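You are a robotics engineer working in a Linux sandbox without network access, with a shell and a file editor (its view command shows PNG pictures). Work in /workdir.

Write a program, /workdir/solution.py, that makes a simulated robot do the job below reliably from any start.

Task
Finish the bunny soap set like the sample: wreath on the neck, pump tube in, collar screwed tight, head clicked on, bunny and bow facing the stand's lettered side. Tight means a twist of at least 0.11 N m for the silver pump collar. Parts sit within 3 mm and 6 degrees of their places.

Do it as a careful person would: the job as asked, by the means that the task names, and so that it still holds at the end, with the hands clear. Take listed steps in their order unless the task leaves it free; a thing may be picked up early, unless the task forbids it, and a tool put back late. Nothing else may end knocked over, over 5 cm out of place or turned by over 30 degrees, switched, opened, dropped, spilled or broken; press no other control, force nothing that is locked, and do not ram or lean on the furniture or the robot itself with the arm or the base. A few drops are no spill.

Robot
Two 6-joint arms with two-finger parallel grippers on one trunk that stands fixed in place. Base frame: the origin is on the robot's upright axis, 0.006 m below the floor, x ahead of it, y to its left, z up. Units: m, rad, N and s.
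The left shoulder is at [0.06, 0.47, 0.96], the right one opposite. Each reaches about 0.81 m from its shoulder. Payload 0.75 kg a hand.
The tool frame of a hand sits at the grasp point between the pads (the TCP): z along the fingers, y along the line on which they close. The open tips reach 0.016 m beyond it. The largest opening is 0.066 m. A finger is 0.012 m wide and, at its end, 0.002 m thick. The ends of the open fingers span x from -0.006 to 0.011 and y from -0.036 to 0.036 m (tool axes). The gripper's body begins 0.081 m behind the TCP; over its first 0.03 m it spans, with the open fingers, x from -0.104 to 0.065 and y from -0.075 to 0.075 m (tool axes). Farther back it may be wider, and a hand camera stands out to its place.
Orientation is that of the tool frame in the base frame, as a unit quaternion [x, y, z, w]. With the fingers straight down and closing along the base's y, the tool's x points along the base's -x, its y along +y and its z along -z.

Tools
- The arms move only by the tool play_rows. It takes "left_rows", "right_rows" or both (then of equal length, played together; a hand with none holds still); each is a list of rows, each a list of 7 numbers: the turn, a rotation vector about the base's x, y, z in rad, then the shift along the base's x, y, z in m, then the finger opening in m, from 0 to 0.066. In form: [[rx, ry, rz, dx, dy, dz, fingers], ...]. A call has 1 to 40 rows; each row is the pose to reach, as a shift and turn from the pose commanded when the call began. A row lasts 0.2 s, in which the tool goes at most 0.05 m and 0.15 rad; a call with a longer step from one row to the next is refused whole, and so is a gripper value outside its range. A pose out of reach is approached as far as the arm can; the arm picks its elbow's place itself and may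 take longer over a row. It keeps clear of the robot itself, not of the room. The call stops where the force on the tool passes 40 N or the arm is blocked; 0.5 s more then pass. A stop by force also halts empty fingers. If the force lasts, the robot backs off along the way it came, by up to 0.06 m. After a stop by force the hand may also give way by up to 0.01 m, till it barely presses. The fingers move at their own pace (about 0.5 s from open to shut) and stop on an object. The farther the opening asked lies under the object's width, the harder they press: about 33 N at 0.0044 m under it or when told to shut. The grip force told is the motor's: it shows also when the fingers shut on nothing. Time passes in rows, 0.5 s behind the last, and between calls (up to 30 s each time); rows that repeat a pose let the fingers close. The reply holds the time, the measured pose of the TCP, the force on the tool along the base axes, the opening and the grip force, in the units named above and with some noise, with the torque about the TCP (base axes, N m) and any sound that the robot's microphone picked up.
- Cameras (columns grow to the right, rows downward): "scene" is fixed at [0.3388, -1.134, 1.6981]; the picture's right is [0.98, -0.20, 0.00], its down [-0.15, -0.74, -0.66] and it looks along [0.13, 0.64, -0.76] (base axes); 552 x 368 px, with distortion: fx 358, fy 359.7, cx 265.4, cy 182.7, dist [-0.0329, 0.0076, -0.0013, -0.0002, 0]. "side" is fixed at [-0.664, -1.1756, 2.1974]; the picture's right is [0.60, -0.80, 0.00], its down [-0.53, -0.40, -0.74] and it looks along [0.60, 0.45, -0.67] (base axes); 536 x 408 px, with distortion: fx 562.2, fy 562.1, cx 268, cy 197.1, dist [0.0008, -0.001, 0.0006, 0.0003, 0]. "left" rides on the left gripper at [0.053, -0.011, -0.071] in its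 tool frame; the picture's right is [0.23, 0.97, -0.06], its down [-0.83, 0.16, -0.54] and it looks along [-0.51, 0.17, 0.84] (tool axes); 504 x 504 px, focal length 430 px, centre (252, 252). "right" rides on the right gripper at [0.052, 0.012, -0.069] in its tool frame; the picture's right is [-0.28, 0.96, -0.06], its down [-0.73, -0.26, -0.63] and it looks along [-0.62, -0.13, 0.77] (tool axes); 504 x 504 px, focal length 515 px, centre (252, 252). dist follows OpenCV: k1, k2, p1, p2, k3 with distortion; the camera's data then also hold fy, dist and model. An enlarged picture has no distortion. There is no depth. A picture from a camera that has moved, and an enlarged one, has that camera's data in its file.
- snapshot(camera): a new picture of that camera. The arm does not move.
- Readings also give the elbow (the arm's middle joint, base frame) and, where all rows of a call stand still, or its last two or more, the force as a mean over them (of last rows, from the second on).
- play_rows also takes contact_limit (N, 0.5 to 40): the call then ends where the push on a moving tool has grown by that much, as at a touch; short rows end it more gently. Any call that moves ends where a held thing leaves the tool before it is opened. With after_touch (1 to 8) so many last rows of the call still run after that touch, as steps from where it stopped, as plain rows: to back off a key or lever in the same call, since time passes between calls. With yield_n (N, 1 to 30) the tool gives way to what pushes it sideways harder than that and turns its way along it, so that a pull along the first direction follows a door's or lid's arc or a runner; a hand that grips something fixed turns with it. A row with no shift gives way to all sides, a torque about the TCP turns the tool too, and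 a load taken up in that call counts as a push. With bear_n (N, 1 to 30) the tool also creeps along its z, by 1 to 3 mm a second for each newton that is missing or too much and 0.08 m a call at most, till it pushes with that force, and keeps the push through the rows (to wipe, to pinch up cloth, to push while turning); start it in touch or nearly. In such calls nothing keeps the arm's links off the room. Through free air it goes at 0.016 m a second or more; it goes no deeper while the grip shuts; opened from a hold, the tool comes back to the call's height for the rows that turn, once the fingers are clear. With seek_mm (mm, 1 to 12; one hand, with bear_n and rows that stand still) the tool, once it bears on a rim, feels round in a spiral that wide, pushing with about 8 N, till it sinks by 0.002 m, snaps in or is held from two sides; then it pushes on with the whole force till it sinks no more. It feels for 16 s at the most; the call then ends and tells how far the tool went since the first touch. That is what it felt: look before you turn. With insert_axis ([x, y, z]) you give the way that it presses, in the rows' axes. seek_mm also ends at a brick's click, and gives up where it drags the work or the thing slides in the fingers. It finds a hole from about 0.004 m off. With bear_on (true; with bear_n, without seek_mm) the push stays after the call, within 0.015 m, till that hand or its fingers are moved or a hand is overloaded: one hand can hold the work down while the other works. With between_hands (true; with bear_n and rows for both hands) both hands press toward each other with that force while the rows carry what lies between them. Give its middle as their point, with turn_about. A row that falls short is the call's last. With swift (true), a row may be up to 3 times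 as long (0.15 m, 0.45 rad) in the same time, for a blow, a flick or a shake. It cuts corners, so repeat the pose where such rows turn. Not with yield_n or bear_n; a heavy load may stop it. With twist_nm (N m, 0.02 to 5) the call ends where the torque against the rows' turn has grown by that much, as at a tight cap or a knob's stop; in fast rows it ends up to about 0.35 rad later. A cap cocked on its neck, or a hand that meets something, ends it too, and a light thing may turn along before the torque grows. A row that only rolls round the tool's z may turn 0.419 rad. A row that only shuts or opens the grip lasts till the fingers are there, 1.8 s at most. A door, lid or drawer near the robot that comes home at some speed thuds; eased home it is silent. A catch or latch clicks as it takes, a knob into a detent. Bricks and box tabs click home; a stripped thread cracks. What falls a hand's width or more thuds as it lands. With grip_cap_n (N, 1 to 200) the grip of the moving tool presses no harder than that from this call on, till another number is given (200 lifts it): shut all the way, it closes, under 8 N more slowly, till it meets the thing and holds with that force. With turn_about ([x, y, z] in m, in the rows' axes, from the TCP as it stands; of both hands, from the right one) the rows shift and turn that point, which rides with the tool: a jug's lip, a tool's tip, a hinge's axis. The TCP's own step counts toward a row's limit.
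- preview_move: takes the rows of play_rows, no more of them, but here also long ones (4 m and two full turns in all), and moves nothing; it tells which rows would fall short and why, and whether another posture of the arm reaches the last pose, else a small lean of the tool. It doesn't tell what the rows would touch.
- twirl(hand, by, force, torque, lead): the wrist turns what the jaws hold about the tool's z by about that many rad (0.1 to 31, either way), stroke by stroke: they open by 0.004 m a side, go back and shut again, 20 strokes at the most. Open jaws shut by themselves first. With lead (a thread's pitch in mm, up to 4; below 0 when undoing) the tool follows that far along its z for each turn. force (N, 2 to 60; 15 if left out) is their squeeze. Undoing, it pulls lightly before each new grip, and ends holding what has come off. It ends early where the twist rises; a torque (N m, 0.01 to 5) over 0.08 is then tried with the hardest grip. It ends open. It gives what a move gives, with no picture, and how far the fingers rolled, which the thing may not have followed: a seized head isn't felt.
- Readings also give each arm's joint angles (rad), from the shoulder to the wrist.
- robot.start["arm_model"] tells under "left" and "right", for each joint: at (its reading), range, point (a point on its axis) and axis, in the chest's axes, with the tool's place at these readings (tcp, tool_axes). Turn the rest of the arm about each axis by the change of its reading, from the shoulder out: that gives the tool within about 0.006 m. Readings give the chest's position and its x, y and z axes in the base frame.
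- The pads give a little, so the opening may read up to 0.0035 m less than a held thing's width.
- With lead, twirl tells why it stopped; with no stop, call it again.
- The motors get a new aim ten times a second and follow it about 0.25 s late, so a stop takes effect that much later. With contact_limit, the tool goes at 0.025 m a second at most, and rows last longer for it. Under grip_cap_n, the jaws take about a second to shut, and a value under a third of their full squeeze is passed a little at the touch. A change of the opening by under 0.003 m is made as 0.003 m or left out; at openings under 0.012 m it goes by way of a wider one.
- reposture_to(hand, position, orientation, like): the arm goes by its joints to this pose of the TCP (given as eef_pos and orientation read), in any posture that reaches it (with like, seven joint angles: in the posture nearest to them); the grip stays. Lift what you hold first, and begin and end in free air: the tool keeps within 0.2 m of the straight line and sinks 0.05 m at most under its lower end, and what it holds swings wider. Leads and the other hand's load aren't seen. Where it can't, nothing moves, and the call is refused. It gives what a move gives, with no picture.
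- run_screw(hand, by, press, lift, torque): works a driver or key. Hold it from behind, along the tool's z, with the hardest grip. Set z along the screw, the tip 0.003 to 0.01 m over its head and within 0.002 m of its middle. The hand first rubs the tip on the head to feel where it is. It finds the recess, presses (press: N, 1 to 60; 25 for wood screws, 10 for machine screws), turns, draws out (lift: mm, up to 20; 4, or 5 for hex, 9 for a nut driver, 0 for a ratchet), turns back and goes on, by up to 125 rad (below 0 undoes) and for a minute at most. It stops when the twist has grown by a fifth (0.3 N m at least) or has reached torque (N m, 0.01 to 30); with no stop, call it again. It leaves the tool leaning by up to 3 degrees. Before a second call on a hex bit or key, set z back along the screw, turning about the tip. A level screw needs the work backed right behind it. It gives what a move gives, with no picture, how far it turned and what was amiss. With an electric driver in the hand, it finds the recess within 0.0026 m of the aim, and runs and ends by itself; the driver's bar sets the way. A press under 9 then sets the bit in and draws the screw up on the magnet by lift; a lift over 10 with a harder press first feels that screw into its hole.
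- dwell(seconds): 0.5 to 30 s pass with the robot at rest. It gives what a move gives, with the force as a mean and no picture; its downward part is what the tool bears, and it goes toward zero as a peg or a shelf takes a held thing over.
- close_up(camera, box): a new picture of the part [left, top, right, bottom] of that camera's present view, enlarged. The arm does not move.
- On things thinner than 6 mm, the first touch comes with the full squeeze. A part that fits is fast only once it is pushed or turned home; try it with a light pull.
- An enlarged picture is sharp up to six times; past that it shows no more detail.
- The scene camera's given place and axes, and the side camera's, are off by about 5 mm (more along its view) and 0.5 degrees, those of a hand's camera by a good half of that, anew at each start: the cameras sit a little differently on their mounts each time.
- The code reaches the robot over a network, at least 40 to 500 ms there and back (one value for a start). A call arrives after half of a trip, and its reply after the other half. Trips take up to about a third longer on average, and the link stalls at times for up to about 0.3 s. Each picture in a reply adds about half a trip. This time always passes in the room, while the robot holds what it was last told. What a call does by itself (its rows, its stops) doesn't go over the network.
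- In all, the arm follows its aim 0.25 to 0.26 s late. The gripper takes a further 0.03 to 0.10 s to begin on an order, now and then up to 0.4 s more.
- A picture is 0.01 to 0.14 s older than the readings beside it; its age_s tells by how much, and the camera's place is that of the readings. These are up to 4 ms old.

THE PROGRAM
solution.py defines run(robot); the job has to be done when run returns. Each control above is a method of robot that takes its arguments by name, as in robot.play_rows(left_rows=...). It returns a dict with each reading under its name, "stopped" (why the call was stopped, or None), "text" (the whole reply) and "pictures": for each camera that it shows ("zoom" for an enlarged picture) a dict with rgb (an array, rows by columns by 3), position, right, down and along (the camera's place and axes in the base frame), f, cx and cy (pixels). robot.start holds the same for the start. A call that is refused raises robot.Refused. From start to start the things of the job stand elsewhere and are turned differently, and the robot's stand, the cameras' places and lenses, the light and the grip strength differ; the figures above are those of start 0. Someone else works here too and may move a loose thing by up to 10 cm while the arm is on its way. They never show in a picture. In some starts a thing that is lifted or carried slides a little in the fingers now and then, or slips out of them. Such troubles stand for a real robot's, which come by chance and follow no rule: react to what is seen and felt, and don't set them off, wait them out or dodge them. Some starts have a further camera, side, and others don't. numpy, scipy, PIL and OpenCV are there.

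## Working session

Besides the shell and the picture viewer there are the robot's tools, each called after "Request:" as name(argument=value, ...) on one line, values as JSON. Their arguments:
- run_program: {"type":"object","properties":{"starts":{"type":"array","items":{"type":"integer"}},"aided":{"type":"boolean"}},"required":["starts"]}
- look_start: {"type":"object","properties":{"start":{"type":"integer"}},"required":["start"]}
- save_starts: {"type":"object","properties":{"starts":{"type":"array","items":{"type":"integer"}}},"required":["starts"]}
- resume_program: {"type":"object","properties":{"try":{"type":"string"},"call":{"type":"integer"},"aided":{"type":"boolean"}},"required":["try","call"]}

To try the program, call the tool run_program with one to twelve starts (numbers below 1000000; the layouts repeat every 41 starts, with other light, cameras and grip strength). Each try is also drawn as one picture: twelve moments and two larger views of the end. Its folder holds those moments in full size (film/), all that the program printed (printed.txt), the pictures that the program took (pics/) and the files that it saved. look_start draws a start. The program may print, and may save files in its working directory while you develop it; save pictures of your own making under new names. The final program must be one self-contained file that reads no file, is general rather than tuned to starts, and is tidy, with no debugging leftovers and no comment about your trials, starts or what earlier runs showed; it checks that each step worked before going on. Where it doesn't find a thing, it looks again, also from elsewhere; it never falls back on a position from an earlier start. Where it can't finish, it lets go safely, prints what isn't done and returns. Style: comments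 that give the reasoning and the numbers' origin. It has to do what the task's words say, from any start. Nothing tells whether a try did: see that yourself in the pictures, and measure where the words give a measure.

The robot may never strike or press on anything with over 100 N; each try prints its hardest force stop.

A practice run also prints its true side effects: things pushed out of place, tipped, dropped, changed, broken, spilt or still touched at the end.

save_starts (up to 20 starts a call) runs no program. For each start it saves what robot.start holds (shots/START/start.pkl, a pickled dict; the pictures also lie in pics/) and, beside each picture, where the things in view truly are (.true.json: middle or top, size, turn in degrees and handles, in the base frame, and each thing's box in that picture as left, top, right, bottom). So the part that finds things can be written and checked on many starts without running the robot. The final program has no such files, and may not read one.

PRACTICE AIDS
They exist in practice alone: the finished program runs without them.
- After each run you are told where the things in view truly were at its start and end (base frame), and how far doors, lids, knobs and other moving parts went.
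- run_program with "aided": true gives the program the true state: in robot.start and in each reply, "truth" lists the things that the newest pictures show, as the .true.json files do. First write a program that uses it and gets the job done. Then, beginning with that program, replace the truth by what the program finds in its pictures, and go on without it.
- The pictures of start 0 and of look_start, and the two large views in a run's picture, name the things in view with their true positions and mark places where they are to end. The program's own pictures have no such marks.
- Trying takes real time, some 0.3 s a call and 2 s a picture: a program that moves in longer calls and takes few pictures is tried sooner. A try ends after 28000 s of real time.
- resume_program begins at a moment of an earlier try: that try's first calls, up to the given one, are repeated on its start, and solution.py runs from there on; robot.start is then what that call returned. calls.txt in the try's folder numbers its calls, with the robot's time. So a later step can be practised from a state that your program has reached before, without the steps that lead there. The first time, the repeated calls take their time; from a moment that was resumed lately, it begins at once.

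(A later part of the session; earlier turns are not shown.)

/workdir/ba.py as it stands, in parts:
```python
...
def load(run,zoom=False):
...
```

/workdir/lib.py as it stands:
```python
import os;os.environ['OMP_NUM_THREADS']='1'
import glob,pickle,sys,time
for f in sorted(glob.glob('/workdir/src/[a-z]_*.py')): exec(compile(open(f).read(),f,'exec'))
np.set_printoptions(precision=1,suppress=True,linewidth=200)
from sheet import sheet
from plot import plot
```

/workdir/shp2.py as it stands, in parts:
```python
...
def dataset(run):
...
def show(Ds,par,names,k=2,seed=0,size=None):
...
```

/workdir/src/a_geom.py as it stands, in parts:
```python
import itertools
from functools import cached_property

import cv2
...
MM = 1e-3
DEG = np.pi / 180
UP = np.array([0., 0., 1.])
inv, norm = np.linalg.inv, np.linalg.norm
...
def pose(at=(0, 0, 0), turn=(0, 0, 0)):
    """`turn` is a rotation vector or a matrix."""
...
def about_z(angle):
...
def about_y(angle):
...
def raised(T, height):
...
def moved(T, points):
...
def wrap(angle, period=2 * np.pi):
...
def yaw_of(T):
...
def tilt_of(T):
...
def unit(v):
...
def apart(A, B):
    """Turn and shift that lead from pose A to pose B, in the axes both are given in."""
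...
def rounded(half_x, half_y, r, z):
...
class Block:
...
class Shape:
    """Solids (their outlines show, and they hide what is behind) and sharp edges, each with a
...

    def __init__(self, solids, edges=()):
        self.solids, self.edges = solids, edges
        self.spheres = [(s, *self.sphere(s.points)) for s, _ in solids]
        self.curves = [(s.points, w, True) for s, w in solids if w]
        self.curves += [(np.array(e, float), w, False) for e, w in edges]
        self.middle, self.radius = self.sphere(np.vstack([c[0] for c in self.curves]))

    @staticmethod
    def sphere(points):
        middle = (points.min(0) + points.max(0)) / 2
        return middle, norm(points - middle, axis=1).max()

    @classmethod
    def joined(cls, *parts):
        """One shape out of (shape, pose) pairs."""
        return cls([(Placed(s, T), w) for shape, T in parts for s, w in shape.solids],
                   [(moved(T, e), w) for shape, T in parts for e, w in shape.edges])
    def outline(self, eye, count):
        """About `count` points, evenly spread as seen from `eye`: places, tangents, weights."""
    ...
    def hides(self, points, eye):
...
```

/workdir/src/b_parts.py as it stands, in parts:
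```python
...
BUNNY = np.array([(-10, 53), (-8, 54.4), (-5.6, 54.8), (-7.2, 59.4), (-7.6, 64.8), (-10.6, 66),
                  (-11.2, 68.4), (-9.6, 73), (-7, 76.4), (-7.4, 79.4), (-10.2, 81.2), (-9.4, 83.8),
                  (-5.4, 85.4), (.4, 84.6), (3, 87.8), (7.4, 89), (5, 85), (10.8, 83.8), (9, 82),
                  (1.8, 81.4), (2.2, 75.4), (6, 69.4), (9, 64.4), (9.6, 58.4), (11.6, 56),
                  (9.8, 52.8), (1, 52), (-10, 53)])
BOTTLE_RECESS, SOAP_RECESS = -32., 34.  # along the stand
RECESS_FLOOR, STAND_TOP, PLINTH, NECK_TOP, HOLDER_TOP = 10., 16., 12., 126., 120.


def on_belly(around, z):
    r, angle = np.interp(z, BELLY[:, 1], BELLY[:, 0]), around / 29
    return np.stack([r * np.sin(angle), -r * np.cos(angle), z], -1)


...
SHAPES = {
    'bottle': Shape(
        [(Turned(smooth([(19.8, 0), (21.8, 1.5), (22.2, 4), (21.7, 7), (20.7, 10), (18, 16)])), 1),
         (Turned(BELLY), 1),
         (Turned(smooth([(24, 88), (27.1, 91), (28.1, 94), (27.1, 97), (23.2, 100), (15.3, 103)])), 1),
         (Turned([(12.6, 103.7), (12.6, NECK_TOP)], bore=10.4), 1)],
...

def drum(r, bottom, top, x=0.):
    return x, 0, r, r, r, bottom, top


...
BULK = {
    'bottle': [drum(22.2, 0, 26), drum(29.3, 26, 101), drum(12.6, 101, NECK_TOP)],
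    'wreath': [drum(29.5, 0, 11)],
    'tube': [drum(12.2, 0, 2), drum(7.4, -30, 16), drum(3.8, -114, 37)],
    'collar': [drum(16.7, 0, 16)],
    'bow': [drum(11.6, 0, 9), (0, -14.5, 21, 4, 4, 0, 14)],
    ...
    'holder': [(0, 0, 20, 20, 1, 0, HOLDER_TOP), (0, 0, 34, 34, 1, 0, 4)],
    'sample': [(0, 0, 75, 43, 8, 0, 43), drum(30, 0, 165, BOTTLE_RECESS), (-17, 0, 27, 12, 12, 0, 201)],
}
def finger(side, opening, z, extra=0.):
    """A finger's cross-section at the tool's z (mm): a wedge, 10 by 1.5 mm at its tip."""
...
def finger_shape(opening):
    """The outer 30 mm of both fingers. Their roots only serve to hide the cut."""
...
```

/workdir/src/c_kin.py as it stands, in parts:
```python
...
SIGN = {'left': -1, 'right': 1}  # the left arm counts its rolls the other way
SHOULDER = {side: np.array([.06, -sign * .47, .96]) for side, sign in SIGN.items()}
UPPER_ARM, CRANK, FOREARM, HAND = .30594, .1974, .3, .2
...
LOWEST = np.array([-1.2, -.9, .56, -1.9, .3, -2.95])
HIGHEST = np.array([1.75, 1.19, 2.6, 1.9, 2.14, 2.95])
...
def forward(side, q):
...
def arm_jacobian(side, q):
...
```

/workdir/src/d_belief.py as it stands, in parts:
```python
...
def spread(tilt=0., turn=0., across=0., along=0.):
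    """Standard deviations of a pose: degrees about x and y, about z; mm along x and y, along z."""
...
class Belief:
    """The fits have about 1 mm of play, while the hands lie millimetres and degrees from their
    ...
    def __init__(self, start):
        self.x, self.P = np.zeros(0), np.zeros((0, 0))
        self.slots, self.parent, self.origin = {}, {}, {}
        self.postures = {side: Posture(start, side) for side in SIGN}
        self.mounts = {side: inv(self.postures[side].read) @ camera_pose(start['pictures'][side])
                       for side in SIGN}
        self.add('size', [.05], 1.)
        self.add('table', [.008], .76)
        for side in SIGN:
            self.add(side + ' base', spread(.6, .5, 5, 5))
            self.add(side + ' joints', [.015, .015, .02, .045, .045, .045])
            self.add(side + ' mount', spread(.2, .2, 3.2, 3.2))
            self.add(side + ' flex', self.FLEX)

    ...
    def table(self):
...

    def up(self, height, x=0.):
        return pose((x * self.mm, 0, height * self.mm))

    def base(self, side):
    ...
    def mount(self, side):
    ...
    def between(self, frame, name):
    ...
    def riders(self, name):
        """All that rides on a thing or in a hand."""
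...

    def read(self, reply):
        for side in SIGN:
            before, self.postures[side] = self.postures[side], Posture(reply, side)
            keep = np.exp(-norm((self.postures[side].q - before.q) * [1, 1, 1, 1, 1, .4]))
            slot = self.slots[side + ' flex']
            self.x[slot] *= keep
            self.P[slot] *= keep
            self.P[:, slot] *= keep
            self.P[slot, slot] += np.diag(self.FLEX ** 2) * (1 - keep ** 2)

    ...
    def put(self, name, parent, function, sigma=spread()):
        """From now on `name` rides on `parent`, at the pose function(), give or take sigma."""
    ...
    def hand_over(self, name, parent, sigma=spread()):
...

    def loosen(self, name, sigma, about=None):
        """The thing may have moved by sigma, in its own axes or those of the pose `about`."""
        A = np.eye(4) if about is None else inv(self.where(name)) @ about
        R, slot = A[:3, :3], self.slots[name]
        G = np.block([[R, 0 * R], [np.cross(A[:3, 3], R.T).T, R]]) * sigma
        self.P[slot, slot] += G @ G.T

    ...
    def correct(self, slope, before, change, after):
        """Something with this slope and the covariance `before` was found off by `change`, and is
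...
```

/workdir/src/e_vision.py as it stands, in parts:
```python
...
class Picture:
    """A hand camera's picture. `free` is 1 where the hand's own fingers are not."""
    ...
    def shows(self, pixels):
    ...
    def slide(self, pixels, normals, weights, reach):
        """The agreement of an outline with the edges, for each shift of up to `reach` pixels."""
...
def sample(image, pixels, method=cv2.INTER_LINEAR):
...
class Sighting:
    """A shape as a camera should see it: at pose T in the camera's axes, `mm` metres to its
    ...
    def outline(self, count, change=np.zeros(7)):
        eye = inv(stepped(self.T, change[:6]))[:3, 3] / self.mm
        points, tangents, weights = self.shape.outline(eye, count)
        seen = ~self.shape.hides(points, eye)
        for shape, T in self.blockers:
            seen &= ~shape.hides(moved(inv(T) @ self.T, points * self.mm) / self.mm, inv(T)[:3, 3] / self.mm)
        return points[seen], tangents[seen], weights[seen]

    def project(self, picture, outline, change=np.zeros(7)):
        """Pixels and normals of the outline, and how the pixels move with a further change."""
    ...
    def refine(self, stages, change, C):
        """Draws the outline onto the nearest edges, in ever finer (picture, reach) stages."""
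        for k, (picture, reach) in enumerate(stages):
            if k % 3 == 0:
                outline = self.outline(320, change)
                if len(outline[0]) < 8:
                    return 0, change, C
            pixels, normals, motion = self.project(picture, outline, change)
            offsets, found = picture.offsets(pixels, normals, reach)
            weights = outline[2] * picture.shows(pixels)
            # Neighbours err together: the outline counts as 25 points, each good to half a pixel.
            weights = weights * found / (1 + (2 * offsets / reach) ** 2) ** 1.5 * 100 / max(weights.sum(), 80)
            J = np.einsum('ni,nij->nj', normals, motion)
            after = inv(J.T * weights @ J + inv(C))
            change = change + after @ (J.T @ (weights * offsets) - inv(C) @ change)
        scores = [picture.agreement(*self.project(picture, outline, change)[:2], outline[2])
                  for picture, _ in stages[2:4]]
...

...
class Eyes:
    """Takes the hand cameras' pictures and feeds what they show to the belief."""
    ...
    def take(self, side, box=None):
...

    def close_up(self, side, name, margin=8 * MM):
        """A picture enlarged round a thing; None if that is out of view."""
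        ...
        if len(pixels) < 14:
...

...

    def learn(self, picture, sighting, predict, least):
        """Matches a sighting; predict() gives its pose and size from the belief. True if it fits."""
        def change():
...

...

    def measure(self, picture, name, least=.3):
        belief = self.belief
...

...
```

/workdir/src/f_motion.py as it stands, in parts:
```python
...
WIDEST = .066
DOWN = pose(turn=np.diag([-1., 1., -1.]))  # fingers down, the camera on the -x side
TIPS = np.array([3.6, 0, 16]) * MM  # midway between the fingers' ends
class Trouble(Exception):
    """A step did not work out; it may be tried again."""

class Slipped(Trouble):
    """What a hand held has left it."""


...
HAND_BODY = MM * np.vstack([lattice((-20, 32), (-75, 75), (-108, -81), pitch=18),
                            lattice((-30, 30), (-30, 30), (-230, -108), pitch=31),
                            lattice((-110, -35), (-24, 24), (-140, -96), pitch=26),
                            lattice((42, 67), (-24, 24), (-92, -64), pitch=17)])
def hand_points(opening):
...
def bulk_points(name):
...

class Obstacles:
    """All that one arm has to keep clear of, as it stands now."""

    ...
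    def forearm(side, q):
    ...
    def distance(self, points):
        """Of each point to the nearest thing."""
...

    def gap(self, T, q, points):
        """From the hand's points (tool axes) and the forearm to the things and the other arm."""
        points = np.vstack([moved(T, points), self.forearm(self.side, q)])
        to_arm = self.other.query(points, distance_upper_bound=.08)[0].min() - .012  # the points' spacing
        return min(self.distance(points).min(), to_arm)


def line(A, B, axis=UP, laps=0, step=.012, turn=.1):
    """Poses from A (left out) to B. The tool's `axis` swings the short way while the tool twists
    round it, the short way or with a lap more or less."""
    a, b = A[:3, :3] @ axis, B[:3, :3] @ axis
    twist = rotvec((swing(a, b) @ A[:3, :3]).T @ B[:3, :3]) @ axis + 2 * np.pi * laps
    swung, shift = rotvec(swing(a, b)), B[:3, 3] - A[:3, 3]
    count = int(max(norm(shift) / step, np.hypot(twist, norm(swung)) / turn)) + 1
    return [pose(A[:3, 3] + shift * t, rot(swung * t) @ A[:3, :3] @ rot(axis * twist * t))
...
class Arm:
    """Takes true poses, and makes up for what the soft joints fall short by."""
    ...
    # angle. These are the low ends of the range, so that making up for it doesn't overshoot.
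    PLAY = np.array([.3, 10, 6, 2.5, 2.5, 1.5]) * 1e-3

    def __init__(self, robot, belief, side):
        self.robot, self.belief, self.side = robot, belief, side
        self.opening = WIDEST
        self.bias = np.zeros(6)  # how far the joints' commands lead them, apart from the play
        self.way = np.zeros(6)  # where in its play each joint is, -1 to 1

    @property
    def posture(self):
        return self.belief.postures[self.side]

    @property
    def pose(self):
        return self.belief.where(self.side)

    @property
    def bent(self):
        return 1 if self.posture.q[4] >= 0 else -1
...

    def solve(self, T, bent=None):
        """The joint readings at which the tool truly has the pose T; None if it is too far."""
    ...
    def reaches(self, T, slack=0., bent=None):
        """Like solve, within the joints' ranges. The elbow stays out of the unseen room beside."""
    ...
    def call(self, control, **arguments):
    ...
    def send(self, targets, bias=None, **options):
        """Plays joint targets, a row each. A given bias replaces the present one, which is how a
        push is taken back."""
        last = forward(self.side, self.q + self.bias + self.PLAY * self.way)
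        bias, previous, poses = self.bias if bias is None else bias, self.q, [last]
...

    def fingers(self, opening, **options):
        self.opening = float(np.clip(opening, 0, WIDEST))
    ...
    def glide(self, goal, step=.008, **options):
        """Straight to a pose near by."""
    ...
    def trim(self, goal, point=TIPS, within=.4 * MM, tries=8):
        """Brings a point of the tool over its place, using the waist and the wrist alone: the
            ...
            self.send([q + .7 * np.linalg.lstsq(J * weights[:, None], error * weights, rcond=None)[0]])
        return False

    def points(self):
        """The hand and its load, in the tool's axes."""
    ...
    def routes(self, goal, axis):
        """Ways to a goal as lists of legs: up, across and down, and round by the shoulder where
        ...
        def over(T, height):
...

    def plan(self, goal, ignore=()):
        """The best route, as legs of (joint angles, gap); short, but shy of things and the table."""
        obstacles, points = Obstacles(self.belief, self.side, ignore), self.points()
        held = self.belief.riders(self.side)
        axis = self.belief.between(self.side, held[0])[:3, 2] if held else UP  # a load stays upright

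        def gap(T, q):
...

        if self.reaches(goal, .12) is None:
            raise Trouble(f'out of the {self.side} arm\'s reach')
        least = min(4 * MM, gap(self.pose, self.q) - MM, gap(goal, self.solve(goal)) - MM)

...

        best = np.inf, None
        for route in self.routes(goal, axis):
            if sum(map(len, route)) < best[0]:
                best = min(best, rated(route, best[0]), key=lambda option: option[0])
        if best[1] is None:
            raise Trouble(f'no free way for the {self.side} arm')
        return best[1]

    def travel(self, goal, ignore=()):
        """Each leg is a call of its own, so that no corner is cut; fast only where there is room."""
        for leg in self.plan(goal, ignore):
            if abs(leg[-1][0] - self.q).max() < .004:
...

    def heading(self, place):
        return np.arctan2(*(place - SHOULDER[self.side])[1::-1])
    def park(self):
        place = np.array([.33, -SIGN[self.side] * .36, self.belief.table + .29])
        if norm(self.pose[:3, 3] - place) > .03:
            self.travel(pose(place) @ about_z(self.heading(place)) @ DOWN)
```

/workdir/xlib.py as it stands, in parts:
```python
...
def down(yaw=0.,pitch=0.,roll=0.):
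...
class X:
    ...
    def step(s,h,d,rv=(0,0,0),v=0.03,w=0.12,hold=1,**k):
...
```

View /workdir/v/a.jpg

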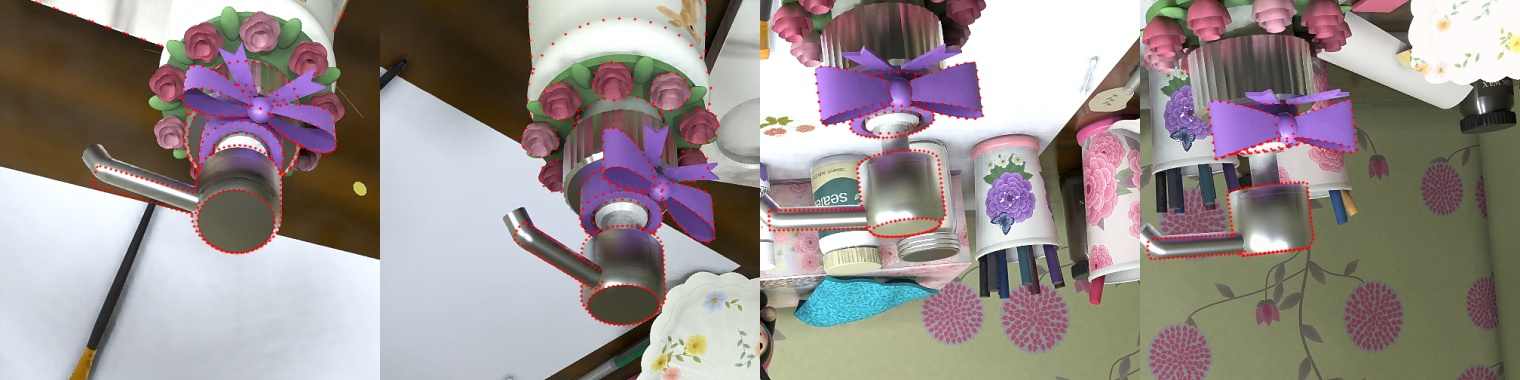

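```bash
cd /workdir && python3 -c "
import json;print([round(x,2) for x in json.load(open('par.json'))['stand']])"; python3 - <<'E'
import glob,pickle,re,collections
seen=collections.Counter()
for f in glob.glob('/workdir/runs/0[12]*/log.pkl'):
    L=pickle.load(open(f,'rb'))
    if not isinstance(L,dict): continue
    for n,k,r in L['log']:
        for a,b in r.items():
            if not a.startswith(('left_','right_','chest')) and a not in('text','pictures','time','truth') and b is not None: seen[(n,a,re.sub(r'[\d.]+','#',str(b))[:200])]+=1
for k,v in seen.items(): print(v,k)
E
python3 - <<'E'
import sys;sys.path.insert(0,'/workdir')
import os;os.chdir('/workdir')
os.system('python3 lay.py')
E
```

```text
[12.46, -31.84, 23.29, 34.05, 26.44, 19.72, 4.0, 4.0, -0.47, 0.03, 22.5, 25.5, 18.0, 70.19, 38.16, 15.94]
69 ('play_rows', "right joints allow a turn about the tool's z of", '[#, -#]')
111 ('snapshot', 'taken', '')
1 ('close_up', '2.80 times; it has an f, cx and cy of its own', '')
2 ('close_up', '4.67 times; it has an f, cx and cy of its own', '')
2 ('close_up', '2.65 times; it has an f, cx and cy of its own', '')
1 ('close_up', '5.04 times; it has an f, cx and cy of its own', '')
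755 ('play_rows', "left joints allow a turn about the tool's z of", '[#, -#]')
1 ('close_up', '2.47 times; it has an f, cx and cy of its own', '')
1 ('close_up', '3.60 times; it has an f, cx and cy of its own', '')
2 ('close_up', '2.33 times; it has an f, cx and cy of its own', '')
1 ('close_up', '3.04 times; it has an f, cx and cy of its own', '')
1 ('close_up', '6.00 times; it has an f, cx and cy of its own', '')
1 ('close_up', '3.32 times; it has an f, cx and cy of its own', '')
1 ('close_up', '2.60 times; it has an f, cx and cy of its own', '')
3 ('close_up', '2.29 times; it has an f, cx and cy of its own', '')
1 ('close_up', '2.27 times; it has an f, cx and cy of its own', '')
1 ('close_up', '3.07 times; it has an f, cx and cy of its own', '')
1 ('close_up', '2.31 times; it has an f, cx and cy of its own', '')
2 ('close_up', '1.87 times; it has an f, cx and cy of its own', '')
6 ('close_up', '1.88 times; it has an f, cx and cy of its own', '')
1 ('close_up', '1.49 times; it has an f, cx and cy of its own', '')
26 ('close_up', '3.15 times; it has an f, cx and cy of its own', '')
8 ('play_rows', 'stopped', 'stopped in row # (left hand): the torque grew by the amount asked; the commanded pose is now the measured one')
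6 ('play_rows', 'stopped in row 3 (left hand)', 'the torque grew by the amount asked; the commanded pose is now the measured one')
6 ('play_rows', 'left hand out of reach, approached as far as the arm can', 'row # (row #: joint # at its end (# is at the shoulder); short by # m and # rad)')
1 ('close_up', '2.83 times; it has an f, cx and cy of its own', '')
1 ('close_up', '2.14 times; it has an f, cx and cy of its own', '')
1 ('twirl', 'stopped', 'the arm has no room for the strokes')
2 ('twirl', 'fingers rolled', '#')
2 ('twirl', 'strokes', '#')
2 ('close_up', '1.71 times; it has an f, cx and cy of its own', '')
1 ('play_rows', 'stopped in row 4 (left hand)', 'the torque grew by the amount asked; the commanded pose is now the measured one')
1 ('close_up', '2.25 times; it has an f, cx and cy of its own', '')
1 ('close_up', '1.81 times; it has an f, cx and cy of its own', '')
4 ('close_up', '1.74 times; it has an f, cx and cy of its own', '')
2 ('close_up', '1.73 times; it has an f, cx and cy of its own', '')
5 ('close_up', '1.75 times; it has an f, cx and cy of its own', '')
2 ('close_up', '1.76 times; it has an f, cx and cy of its own', '')
1 ('play_rows', 'heard', 'snap')
47 ('close_up', '2.02 times; it has an f, cx and cy of its own', '')
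1 ('play_rows', 'stopped in row 6 (left hand)', 'the torque grew by the amount asked; the commanded pose is now the measured one')
2 ('close_up', '2.10 times; it has an f, cx and cy of its own', '')
1 ('close_up', '1.79 times; it has an f, cx and cy of its own', '')
1 ('close_up', '1.94 times; it has an f, cx and cy of its own', '')
2 ('close_up', '1.95 times; it has an f, cx and cy of its own', '')
1 ('close_up', '2.50 times; it has an f, cx and cy of its own', '')
2 ('close_up', '2.42 times; it has an f, cx and cy of its own', '')
1 ('close_up', '1.98 times; it has an f, cx and cy of its own', '')
1 ('play_rows', 'left hand out of reach, approached as far as the arm can', "row # (row #: the arm can't take that pose from this posture; short by # m and # rad)")
1 ('play_rows', 'right hand out of reach, approached as far as the arm can', 'row # (row #: the arm would meet the other arm; short by # m and # rad)')
20 ('play_rows', 'left hand out of reach, approached as far as the arm can', 'row # (row #: the arm would meet the other arm; short by # m and # rad)')
18 ('play_rows', "left joints allow a turn about the tool's z of", '[#, #]')
1 ('close_up', '3.82 times; it has an f, cx and cy of its own', '')
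11 ('play_rows', 'left hand out of reach, approached as far as the arm can', "row # (row #: the arm would meet the robot's body; short by # m and # rad)")
1 ('close_up', '1.48 times; it has an f, cx and cy of its own', '')
```

View /workdir/v/a.png

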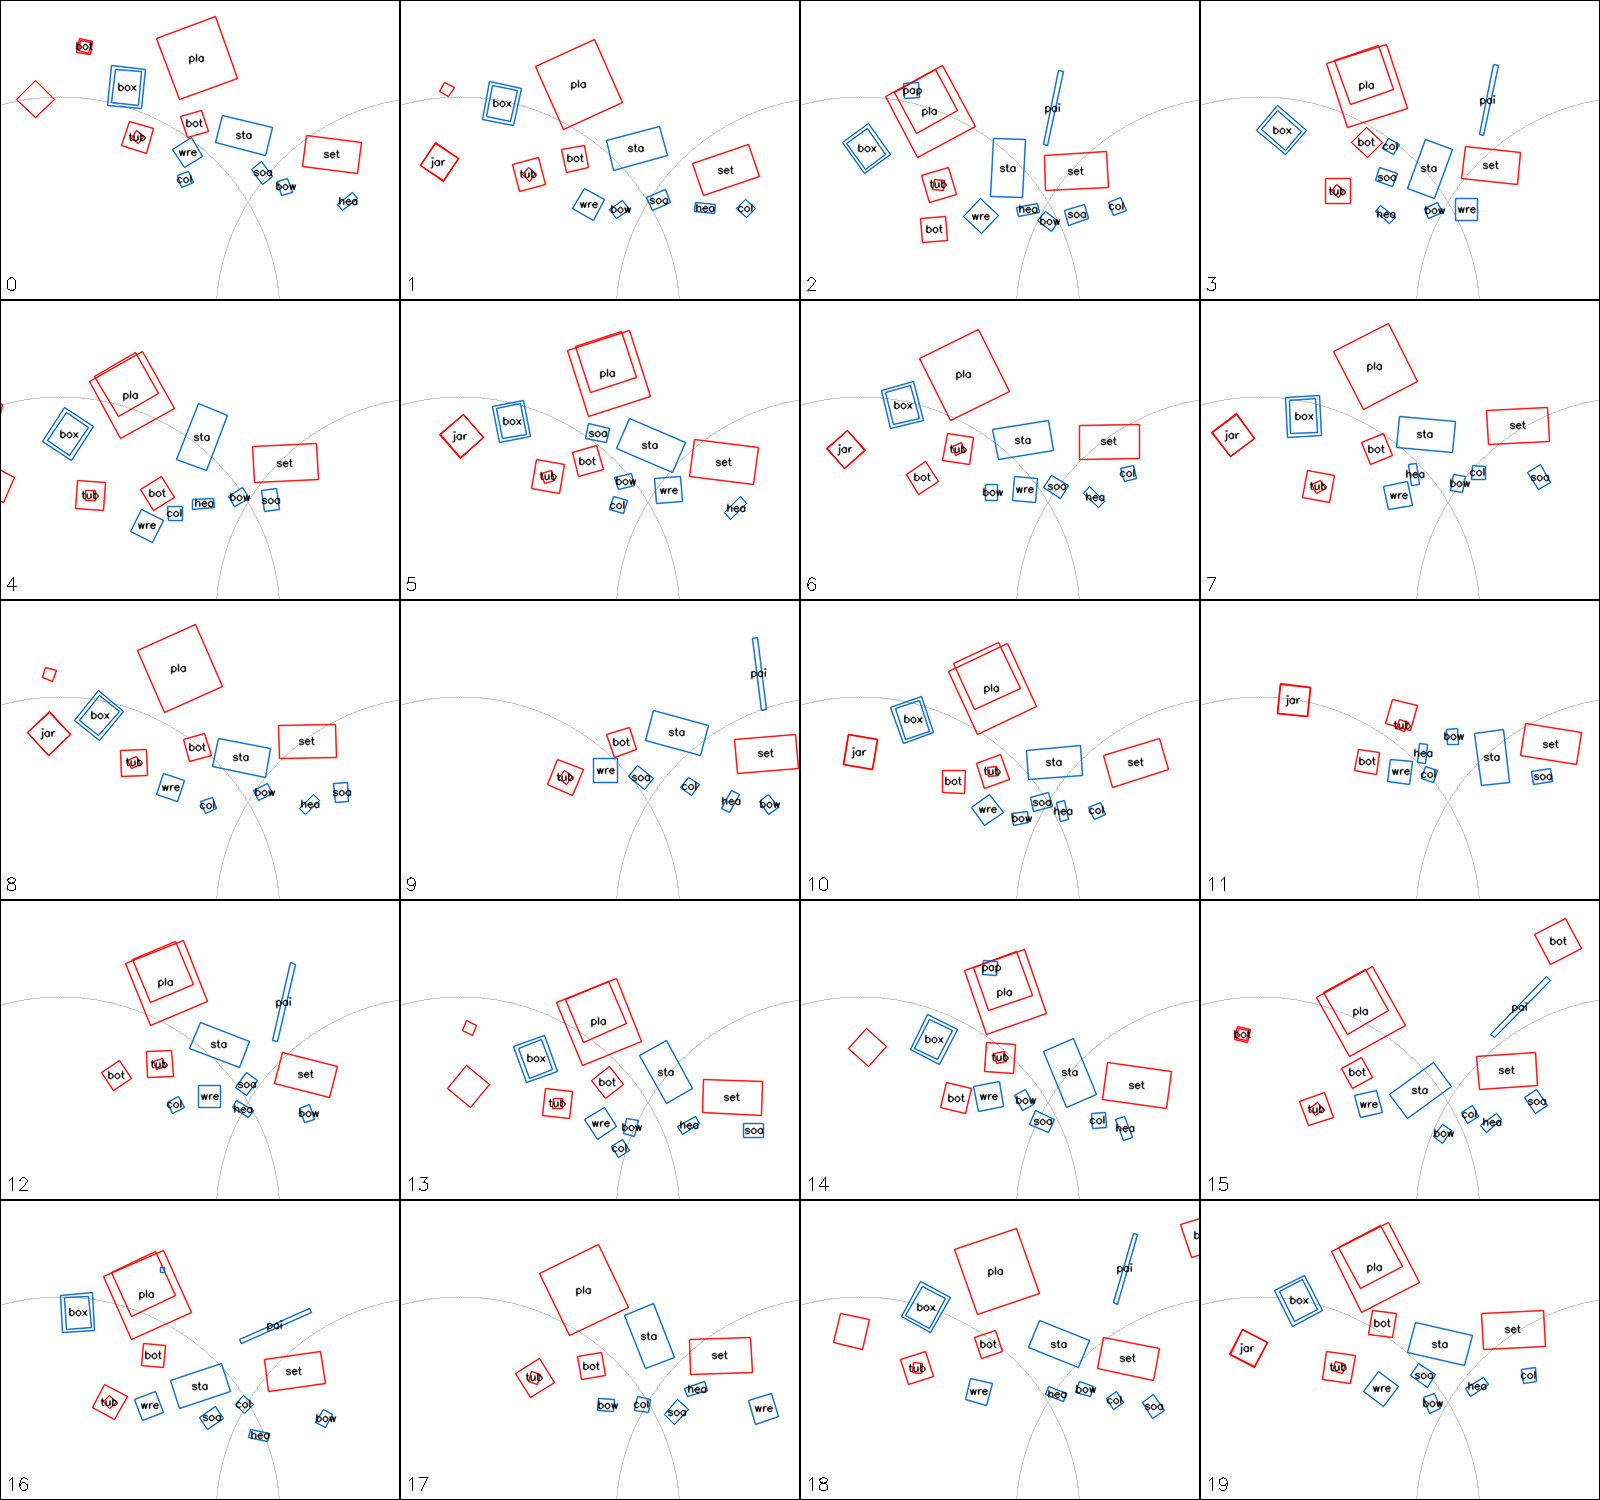

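```bash
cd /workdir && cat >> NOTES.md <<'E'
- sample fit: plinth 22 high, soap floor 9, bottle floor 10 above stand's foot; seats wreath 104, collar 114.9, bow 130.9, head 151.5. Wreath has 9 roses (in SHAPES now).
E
python3 - <<'E'
import re
def sub(f,a,b):
    s=open(f).read();assert s.count(a)==1,(f,a,s.count(a));open(f,'w').write(s.replace(a,b))
sub('src/a_geom.py','import itertools\n','import itertools\nfrom collections import namedtuple\n')
f='src/b_parts.py'
sub(f,'''BOTTLE_RECESS, SOAP_RECESS = -32., 34.  # along the stand
RECESS_FLOOR, STAND_TOP, PLINTH, NECK_TOP, HOLDER_TOP = 10., 16., 12., 126., 120.
''','''BOTTLE_RECESS, SOAP_RECESS = -32., 34.  # along the stand
STAND_TOP, PLINTH, NECK_TOP, HOLDER_TOP = 16., 22., 126., 120.
# As in the sample: what each part sits on, and where on it.
SEATS = {'wreath': ('bottle', (0, 0, 104)), 'tube': ('bottle', (0, 0, NECK_TOP)),
         'collar': ('bottle', (0, 0, 114.9)), 'bow': ('bottle', (0, 0, 130.9)),
         'head': ('bottle', (0, 0, 151.5)), 'soap': ('stand', (SOAP_RECESS, 0, 9.5)),
         'bottle': ('stand', (BOTTLE_RECESS, 0, 10))}
''')
sub(f,'''

def drum(''','''SHAPES['sample'] = Shape.joined(
    (Shape([(Block(75, 42.5, 0, PLINTH), .5)], [(rounded(75, 42.5, 1, PLINTH), .5)]), pose()),
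    (SHAPES['stand'], pose((0, 0, PLINTH))), (SHAPES['soap'], pose((33.2, 0, 31))),
    (SHAPES['bottle'], pose((-33, 0, 31.7))),
    *[(SHAPES[name], pose((-33, 0, 31.7)) @ pose(SEATS[name][1])) for name in ('wreath', 'collar', 'bow', 'head')])


def drum(''')
sub(f,"'wreath': [drum(29.5, 0, 11)]","'wreath': [drum(29.5, 0, 12)]")
sub(f,"'sample': [(0, 0, 75, 43, 8, 0, 43), drum(30, 0, 165, BOTTLE_RECESS), (-17, 0, 27, 12, 12, 0, 201)],",
"'sample': [(0, 0, 75, 43, 1, 0, 38), (33, 0, 25, 18, 18, 0, 51), drum(30, 0, 177, -33),\n               (-18, 0, 27, 12, 12, 0, 201)],")

f='src/d_belief.py'
sub(f,'''        self.slots, self.parent, self.origin = {}, {}, {}
''','''        self.slots, self.parent, self.origin = {}, {}, {}
        self.ground = np.zeros((0, 2))  # outlines where parts have stood: between them is free table
''')
sub(f,'''    def read(self, reply):''','''    def family(self, name):
        return [name] + self.riders(name)

    def read(self, reply):''')
sub(f,'''    def loosen(self''','''    def turn_axes(self, name, angle):
        """A round thing's front turns out to lie elsewhere. What rides on it stays where it is."""
        for rider in [other for other, parent in self.parent.items() if parent == name]:
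            self.put(rider, name, lambda: about_z(-angle) @ self.between(name, rider))
        self.put(name, self.parent[name], lambda: self.between(self.parent[name], name) @ about_z(angle))

    def loosen(self''')
sub(f,'''    def up(self, height, x=0.):
        return pose((x * self.mm, 0, height * self.mm))
''','''    def up(self, height):
        return pose(UP * height * self.mm)
''')

f='src/e_vision.py'
s=open(f).read();a=s.index('    def close_up(self');b=s.index('    def learn(')
s=s[:a]+'''    def close_up(self, side, *names, margin=8 * MM):
        """A picture enlarged round what is in view of these things."""
        frame = self.frame(side, self.belief.postures[side].opening)
        corners = []
        for name in names:
            sighting = self.sighting(name, self.belief.camera(frame.posture))
            pixels = sighting.project(frame, sighting.outline(180))[0]
            corners += [pixels[frame.shows(pixels)] + sign * margin * frame.f / norm(sighting.T[:3, 3])
                        for sign in (-1, 1)]
        corners = np.vstack(corners)
        half = int(max(np.ptp(corners, axis=0).max() / 2, self.SIDE / 12)) if len(corners) else self.SIDE
        if half > self.SIDE / 3:
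            return self.take(side)
        x, y = np.clip((corners.min(0) + corners.max(0)) / 2, half, self.SIDE - half).astype(int).tolist()
        return self.take(side, [x - half, y - half, x + half, y + half])

    def sighting(self, name, camera):
        belief = self.belief
        seen = {other: inv(camera) @ belief.where(other) for other in belief.parent}
        middles = {other: moved(T, SHAPES[other].middle * belief.mm) for other, T in seen.items()}
        cones = {other: SHAPES[other].radius * belief.mm / norm(middle) for other, middle in middles.items()}
        blockers = [(SHAPES[other], T) for other, T in seen.items() if other != name
                    and norm(unit(middles[other]) - unit(middles[name])) < cones[other] + cones[name]]
        return Sighting(SHAPES[name], seen[name], belief.mm, blockers)

'''+s[b:]
a=s.index('    def measure(self')
s=s[:a]+'''    def measure(self, picture, name, least=.35):
        belief = self.belief
        return self.learn(picture, self.sighting(name, belief.camera(picture.posture)),
                          lambda: (inv(belief.camera(picture.posture)) @ belief.where(name), belief.mm), least)

    def measure_fingers(self, picture):
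        """The fingers in their own camera's picture tell how that camera sits on the hand."""
        side, belief = picture.posture.side, self.belief
        whole = Picture(picture.rgb, picture.f, picture.centre, picture.posture, np.ones_like(picture.free))
        sighting = Sighting(finger_shape(picture.posture.opening), inv(belief.mount(side)), MM)
        return self.learn(whole, sighting, lambda: (inv(belief.mount(side)), MM), .4)

    def look(self, side, *names):
        """Measures these things in one picture. Returns those that are where they should be."""
        picture = self.close_up(side, *names)
        return [name for name in names if self.measure(picture, name)]

    def bunny(self, picture):
        """How far round the bottle the bunny is from the believed front; None if it doesn't show.
        The belly is unrolled, and the bunny's figure slid round it in search of tan on white."""
        sighting = self.sighting('bottle', self.belief.camera(picture.posture))
        heights = np.arange(46., 88)
        points = on_belly(*np.meshgrid(np.arange(-180, 180) * DEG * 29, heights)).reshape(-1, 3)
        pixels = picture.pixels(moved(sighting.T, points * sighting.mm))
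        facing = np.sum(unit(inv(sighting.T)[:3, 3] / sighting.mm - points) * unit(points * [1, 1, 0]), 1)
        seen = ((facing > .2) & picture.shows(pixels) & ~sighting.blocked(points)).reshape(-1, 360)
        colours = sample(picture.smooth, pixels.reshape(-1, 360, 2))
        tan = np.ma.array((colours[..., 0] - colours[..., 2]) / (colours.sum(2) + 30), mask=~seen)
        tan = np.clip((tan - np.ma.median(tan, axis=1)[:, None]).filled(0) / .05, 0, 1)
        corners = np.c_[BUNNY[:, 0] / 29 / DEG + 180, BUNNY[:, 1] - heights[0]]
        figure = cv2.fillPoly(np.zeros(seen.shape), [np.int32(np.round(corners * 16))], 1, shift=4)
        figures = np.array([np.roll(figure, turn, 1) for turn in range(360)])
        shown = (figures * seen).sum((1, 2))
        overlap = 2 * (figures * tan).sum((1, 2)) / (shown + tan.sum() + 1)
        best = overlap.argmax()
        return wrap(best * DEG) if overlap[best] > .55 and shown[best] > .6 * figure.sum() else None
'''
s=s.replace('''        seen = ~self.shape.hides(points, eye)
        for shape, T in self.blockers:
            seen &= ~shape.hides(moved(inv(T) @ self.T, points * self.mm) / self.mm, inv(T)[:3, 3] / self.mm)
        return points[seen], tangents[seen], weights[seen]
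''','''        seen = ~self.shape.hides(points, eye) & ~self.blocked(points)
        return points[seen], tangents[seen], weights[seen]

    def blocked(self, points):
        hidden = np.zeros(len(points), bool)
        for shape, T in self.blockers:
            hidden |= shape.hides(moved(inv(T) @ self.T, points * self.mm) / self.mm, inv(T)[:3, 3] / self.mm)
        return hidden
''')
s=s.replace('''from the belief. True if it fits."""''','''from the belief. Returns the
        agreement, or 0 if it doesn't fit."""''').replace('''            return False
        self.belief.correct(slope, before, found, after)
        return True''','''            return 0
        self.belief.correct(slope, before, found, after)
        return score''')
open(f,'w').write(s)

f='src/f_motion.py'
sub(f,'''class Slipped(Trouble):
    """What a hand held has left it."""
''','''class Lost(Trouble):
    """A thing is not where it was."""

    def __init__(self, name):
        super().__init__(f'the {name} is not to be seen where it should be')
        self.name = name
''')
s=open(f).read();a=s.index('class Obstacles');b=s.index('    @staticmethod\n    def forearm')
s=s[:a]+'''def outside(hull, points):
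    """How far points lie outside a convex outline on the table."""
    return (points[:, :2] @ hull.equations[:, :2].T + hull.equations[:, 2]).max(1)


class Obstacles:
    """All that one arm has to keep clear of, as it stands now; `alone` if the other will make way."""

    def __init__(self, belief, side, ignore=(), alone=False):
        self.side, self.mm, self.table = side, belief.mm, belief.table
        skipped = {*ignore, *belief.riders(side)}
        boxes = [(inv(belief.where(name)), box) for name in belief.parent if name not in skipped
                 for box in BULK[name]]
        boxes.append((np.eye(4), np.array([0, 0, .18, .6, .01, 0, .84]) / self.mm))  # the robot's platform
        self.back, self.boxes = (np.array(column, float) for column in zip(*boxes))
        self.known = ConvexHull(np.vstack([belief.ground, [(0, -.6), (0, .6), (.18, -.5), (.18, .5)]]))
        other = belief.postures[OTHER[side]]
        self.other = KDTree([SHOULDER[other.side]] if alone else np.vstack(
            [moved(belief.tool(other), hand_points(other.opening)), self.forearm(other.side, other.q)]))

'''+s[b:]
a=s.index('    def gap(self, T, q, points)');b=s.index('def line(')
s=s[:a]+'''    def gap(self, T, q, points):
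        """From the hand's points (tool axes) and the forearm to all that is near. The table only
        counts for the hand's body, since the fingers work right on it."""
        points = np.vstack([moved(T, points), self.forearm(self.side, q)])
        to_arm = self.other.query(points, distance_upper_bound=.1)[0].min() - .025  # the robot's own margin
        to_table = moved(T, HAND_BODY)[:, 2].min() - self.table
        # Craft supplies stand round the parts. They count as a bank that rises at 45 degrees to
        # 0.14 m; as it is only a guess, a hand may dip into it if there is no other way.
        bank = np.minimum(outside(self.known, points) - .012, .14)
        to_bank = np.min(points[:, 2] - self.table - bank, where=bank > 0, initial=1)
        return min(self.distance(points).min(), to_arm, to_table, max(to_bank, to_bank / 6) + .006)


'''+s[b:]
s=s.replace('''        self.bias = np.zeros(6)  # how far the joints' commands lead them, apart from the play
        self.way = np.zeros(6)  # where in its play each joint is, -1 to 1
''','''        self.aim = self.q  # what the joints are told
        self.way = np.zeros(6)  # where in its play each joint is, -1 to 1
''')
s=s.replace('''    def solve(self, T, bent=None):''','''    @property
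    def bias(self):
        """How far the joints' commands lead them, apart from the play."""
        return self.aim - self.q - self.PLAY * self.way

    @property
    def load(self):
        return next(iter(self.belief.riders(self.side)), None)

    def solve(self, T, bent=None):''')
a=s.index("        last = forward(self.side, self.q + self.bias");b=s.index('    def fingers(')
s=s[:a]+'''        bias, previous, poses = self.bias if bias is None else bias, self.q, [forward(self.side, self.aim)]
        for q in targets:
            self.way, previous = np.clip(self.way + (q - previous) / .0025, -1, 1), q
            self.aim = q + bias + self.PLAY * self.way
            poses += line(poses[-1], forward(self.side, self.aim), step=.045, turn=.145)
        for k in range(0, len(poses) - 1, 40):
            rows = [[*apart(poses[k], T).round(6).tolist(), float(self.opening)] for T in poses[k + 1:k + 41]]
            reply = self.call('play_rows', **{self.side + '_rows': rows}, **options)
            miss = apart(self.posture.read, poses[k + len(rows)])
            fell_short = 'out of reach' in reply['text'] and (norm(miss[:3]) > .08 or norm(miss[3:]) > .02)
            if reply['stopped'] or fell_short:
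                self.aim, self.way = self.q, np.zeros(6)  # the command is now the reading
                if 'torque grew' in str(reply['stopped']):
                    break
                raise Trouble(reply['stopped'] or f'the {self.side} arm fell short')
        return reply

'''+s[b:]
s=s.replace('''    def points(self):''','''    def sink(self, goal):
        """Straight down to a pose, or until something bears the hand: the arm is a spring of about
        0.75 N/mm, so 7 mm more lead are 5 N. Returns the height that is left."""
        free = self.bias
        for _ in range(12):
            left = self.pose[2, 3] - goal[2, 3]
            lead = arm_jacobian(self.side, self.q)[5] @ (free - self.bias)
            if left < .5 * MM or lead > 7 * MM:
                break
            self.glide(raised(goal, max(left - 7 * MM, -.5 * MM)), step=.003)
        if lead > 3 * MM:
            self.send([self.q], free)
        return left

    def press(self, newtons):
        """Pushes down harder by that much, without the soft wrist bending away."""
        return self.send([self.q] * 2, self.bias - newtons * arm_jacobian(self.side, self.q)[5] / self.STIFFNESS)

    def roll(self, angle, step=.14, lead=0., **options):
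        """Turns about the tool's own axis, sinking by `lead` for each full turn."""
        sinking = (self.solve(raised(self.pose, -lead)) - self.solve(self.pose)) / (2 * np.pi)
        change = (sinking + SIGN[self.side] * np.eye(6)[5]) * angle
        return self.send(np.linspace(self.q, self.q + change, int(abs(angle) / step) + 2)[1:], **options)

    def points(self):''')
s=s.replace('''    PLAY = np.array([.3, 10, 6, 2.5, 2.5, 1.5]) * 1e-3
''','''    PLAY = np.array([.3, 10, 6, 2.5, 2.5, 1.5]) * 1e-3
    STIFFNESS = np.array([130, 200, 180, 35, 55, 7.])  # N m/rad, from force readings against lead
    # Joint angles in the free air before the chest, with the wrist bent down and bent up.
    FLIP = {1: np.array([1.2, -.1, 1.9, 0, 1.3, 0]), -1: np.array([1.2, 0, 2.1, 0, -.6, 0])}
''')
s=s.replace('''        held = self.belief.riders(self.side)
        axis = self.belief.between(self.side, held[0])[:3, 2] if held else UP  # a load stays upright
''','')
s=s.replace('''        if self.reaches(goal, .12) is None:
            raise Trouble(f'out of the {self.side} arm\\'s reach')
''','''        if self.reaches(goal, .12) is None or gap(goal, self.solve(goal)) < MM:
            raise Trouble(f'the {self.side} arm can\\'t get there')
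''')
s=s.replace('''        best = np.inf, None
        for route in self.routes(goal, axis):
            if sum(map(len, route)) < best[0]:
                best = min(best, rated(route, best[0]), key=lambda option: option[0])
        if best[1] is None:
            raise Trouble(f'no free way for the {self.side} arm')
        return best[1]
''','''        best = np.inf, None
        upright = [self.belief.between(self.side, self.load)[:3, 2]] if self.load else []
        for axis in upright + [UP]:
            for route in self.routes(goal, axis):
                if sum(map(len, route)) < best[0]:
                    best = min(best, rated(route, best[0]), key=lambda option: option[0])
            if best[1]:
                return best[1]
        raise Trouble(f'no free way for the {self.side} arm')
''')
s=s.replace("def plan(self, goal, ignore=()):","def plan(self, goal):").replace("Obstacles(self.belief, self.side, ignore), self.points()","Obstacles(self.belief, self.side), self.points()").replace("def travel(self, goal, ignore=()):","def travel(self, goal):").replace("self.plan(goal, ignore)","self.plan(goal)")
s=s.replace('''    def heading(self''','''    def bend_wrist(self, bent):
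        """A level hand at table height needs the wrist bent up (-1); all else has it bent down."""
        if self.bent != bent:
            self.travel(forward(self.side, self.FLIP[self.bent]))
            T = forward(self.side, self.FLIP[bent])
            self.call('reposture_to', hand=self.side, position=T[:3, 3].tolist(),
                      orientation=Rotation.from_matrix(T[:3, :3]).as_quat().tolist(),
                      like=np.insert(self.FLIP[bent], 2, 0).tolist())
            self.aim, self.way = self.FLIP[bent], np.zeros(6)

    def heading(self''')
s=s.replace('''        if norm(self.pose[:3, 3] - place) > .03:''','''        self.bend_wrist(1)
        if norm(self.pose[:3, 3] - place) > .04:''')
open(f,'w').write(s)
sub('src/c_kin.py',"SHOULDER = {","OTHER = {'left': 'right', 'right': 'left'}\nSHOULDER = {")
E
cat > src/g_plan.py <<'E'


# ----------------------------------------------------------------------------------------------
# Choosing grasps, places and viewpoints
# ----------------------------------------------------------------------------------------------

HEADINGS = np.arange(24) * 15 * DEG
PITCHES = np.arange(-4, 6) * 12 * DEG  # the hand leans toward its camera (+) or away from it
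ALL_ROUND = range(24)

# Width between the pads, height of the fingers' ends and of what they pass on the way down (nominal
# mm), squeeze (N) and the HEADINGS at which loops and spout are out of the way.
Grip = namedtuple('Grip', 'width tips top force headings')
GRIPS = {
    'wreath': Grip(58.4, 1, 12, 8, ALL_ROUND),
    'tube': Grip(14.8, 5, 37, 12, ALL_ROUND),
    'collar': Grip(33.3, 5, 16, 15, ALL_ROUND),
    'bow': Grip(23, 2, 14, 8, (6, 18)),
    'head': Grip(22, 5, 18, 15, (23, 0, 1, 11, 12, 13)),
    'soap': Grip(35.4, 8, 20, 6, (0, 12)),
    'bottle': Grip(25.2, 116.5, NECK_TOP, 30, ALL_ROUND),
}
HARD = 200  # the grip_cap_n that lifts the cap
LEEWAY = 3.5 * MM  # between an open finger and the part

# Heights over its place (nominal mm) at which a part is about to meet a rim, 5 mm before it does,
# and how well it has to be centred there (mm).
GATES = {'wreath': [(27, .4)], 'tube': [(122, 1.5), (36, .5)], 'collar': [(49, 1.5), (13, .4)],
         'bow': [(38, 1.5), (16, .4)], 'head': [(11, .3)], 'soap': [(12, .4)], 'bottle': [(11, .4)]}

# Where a part is to go: on what, at which pose (a function, as the belief keeps improving), and
# by which of the HEADINGS it may be turned from that.
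Target = namedtuple('Target', 'onto at turns')
Move = namedtuple('Move', 'cost side heading pitch turn')


def leaning(heading, pitch):
    return about_z(heading) @ about_y(-pitch) @ DOWN


class Planner:
    """Rates the ways to do a step. A cost of 1 is about as bad as a hand that leans by 30 degrees."""

    def __init__(self, belief, arms):
        self.belief, self.arms = belief, arms
        self.handle = 'bottle'  # the topmost part that is fast on the bottle

    def grip(self, name):
        if name != 'bottle' or self.handle == 'bottle':
            return GRIPS[name]
        grip, height = GRIPS[self.handle], SEATS[self.handle][1][2]
        return grip._replace(tips=grip.tips + height, top=max(grip.top + height, 163), force=HARD)

    def opening(self, name):
        return min(self.grip(name).width * self.belief.mm + 2 * LEEWAY, WIDEST)

    def lift(self, name):
        return max(GATES[name][0][0] * self.belief.mm + .01, .03)

    def grasp(self, name, heading, pitch):
        """The tool's pose in the part's axes: the middle of the pads' ends on the part's axis."""
        G = leaning(HEADINGS[heading], PITCHES[pitch]) @ pose(-np.array([3.2, 0, 14]) * MM)
        lowest = moved(G, np.array(finger(1, 0, 16)) * MM)[:, 2].min()
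        return raised(G, self.grip(name).tips * self.belief.mm - lowest)

    def side_hold(self, place, heading):
        """Round the belly. Any lower, and the camera would sweep the table; any higher or steeper,
        and the bracket would be in the way of the hand that screws."""
        return pose(place) @ self.belief.up(76) @ leaning(heading, 80 * DEG) @ pose(-np.array([3.2, 0, 12]) * MM)

    def strain(self, obstacles, poses, points, bent=1):
        """The cost of working between these poses: of little room, and of joints near their ends."""
        qs = [self.arms[obstacles.side].reaches(T, bent=bent) for T in poses]
        if any(q is None for q in qs) or np.ptp(qs, axis=0).max() > 1.5:
            return np.inf
        gap = min(obstacles.gap(T, q, points) for T, q in zip(poses, qs))
        angles = np.array(qs) * [1, 1, 1, 1, bent, 1]
        near_end = np.maximum(1 - np.minimum(angles - LOWEST, HIGHEST - angles).min(0) / .25, 0)
        return 8 * np.exp(-gap / (4 * MM)) + np.sum(near_end ** 2) if gap > -2 * MM else np.inf

    def costs(self, name, T, headings=ALL_ROUND):
        """Of each arm, heading and pitch with the part at pose T."""
        points, costs = hand_points(self.opening(name)), np.full((2, len(HEADINGS), len(PITCHES)), np.inf)
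        for k, side in enumerate(SIGN):
            obstacles = Obstacles(self.belief, side, self.belief.family(name), alone=True)
            for heading, pitch in itertools.product(headings, range(len(PITCHES))):
                tool = T @ self.grasp(name, heading, pitch)
                costs[k, heading, pitch] = self.strain(obstacles, [tool, raised(tool, self.lift(name))], points)
        return costs

    def carry(self, name, here, there, turns):
        """The best Move between two tables of costs."""
        own = np.full(here.shape[1:], np.inf)
        own[list(self.grip(name).headings)] = (PITCHES / (30 * DEG)) ** 2
        if name == 'bow':  # leaning toward the front, the fingers would crush the loops
            own[np.outer(np.sin(HEADINGS), PITCHES) > 0] = np.inf
        total = np.array([here + own + np.roll(there, -turn, 1) for turn in turns])
        turn, side, heading, pitch = np.unravel_index(total.argmin(), total.shape)
        return Move(total.min(), list(SIGN)[side], heading, pitch, turns[turn])

    def on_table(self, place, yaw=0., turns=(0,)):
        return Target(None, lambda: pose((*place[:2], self.belief.table), (0, 0, yaw)), turns)

    def spots(self, name):
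        """Free places on the table for a part, and the room that it has at each."""
        belief = self.belief
        grid = np.mgrid[.2:.6:.01, -.4:.4:.01].reshape(2, -1).T
        places = np.c_[grid, np.full(len(grid), belief.table)]
        places = places[outside(ConvexHull(belief.ground), places) < -.01]
        obstacles = Obstacles(belief, 'left', belief.family(name))
        room = np.min([obstacles.distance(places + UP * height) for height in (.003, .04)], 0)
        room -= BULK[name][name == 'bottle'][3] * belief.mm
        return places[room > .005], room[room > .005]

    def choose(self, name, target, held=None):
        """The next Move toward a target, and where it ends: at the target, or on the table for the
        other hand or another grasp to take over. `held` is the Move with which a hand holds it."""
        belief = self.belief
        if held:
            here = np.full((2, len(HEADINGS), len(PITCHES)), np.inf)
            here[list(SIGN).index(held.side), held.heading, held.pitch] = 0
        else:
            here = self.costs(name, belief.where(name), self.grip(name).headings)
        there = self.costs(name, target.at())
        move = self.carry(name, here, there, target.turns)
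        best = move.cost, move, target
        if move.cost > 3.5 and name != 'tube':  # the tube doesn't stand by itself
            best = min([best, *self.stopovers(name, here, there, target.turns)], key=lambda option: option[0])
        if best[0] == np.inf:
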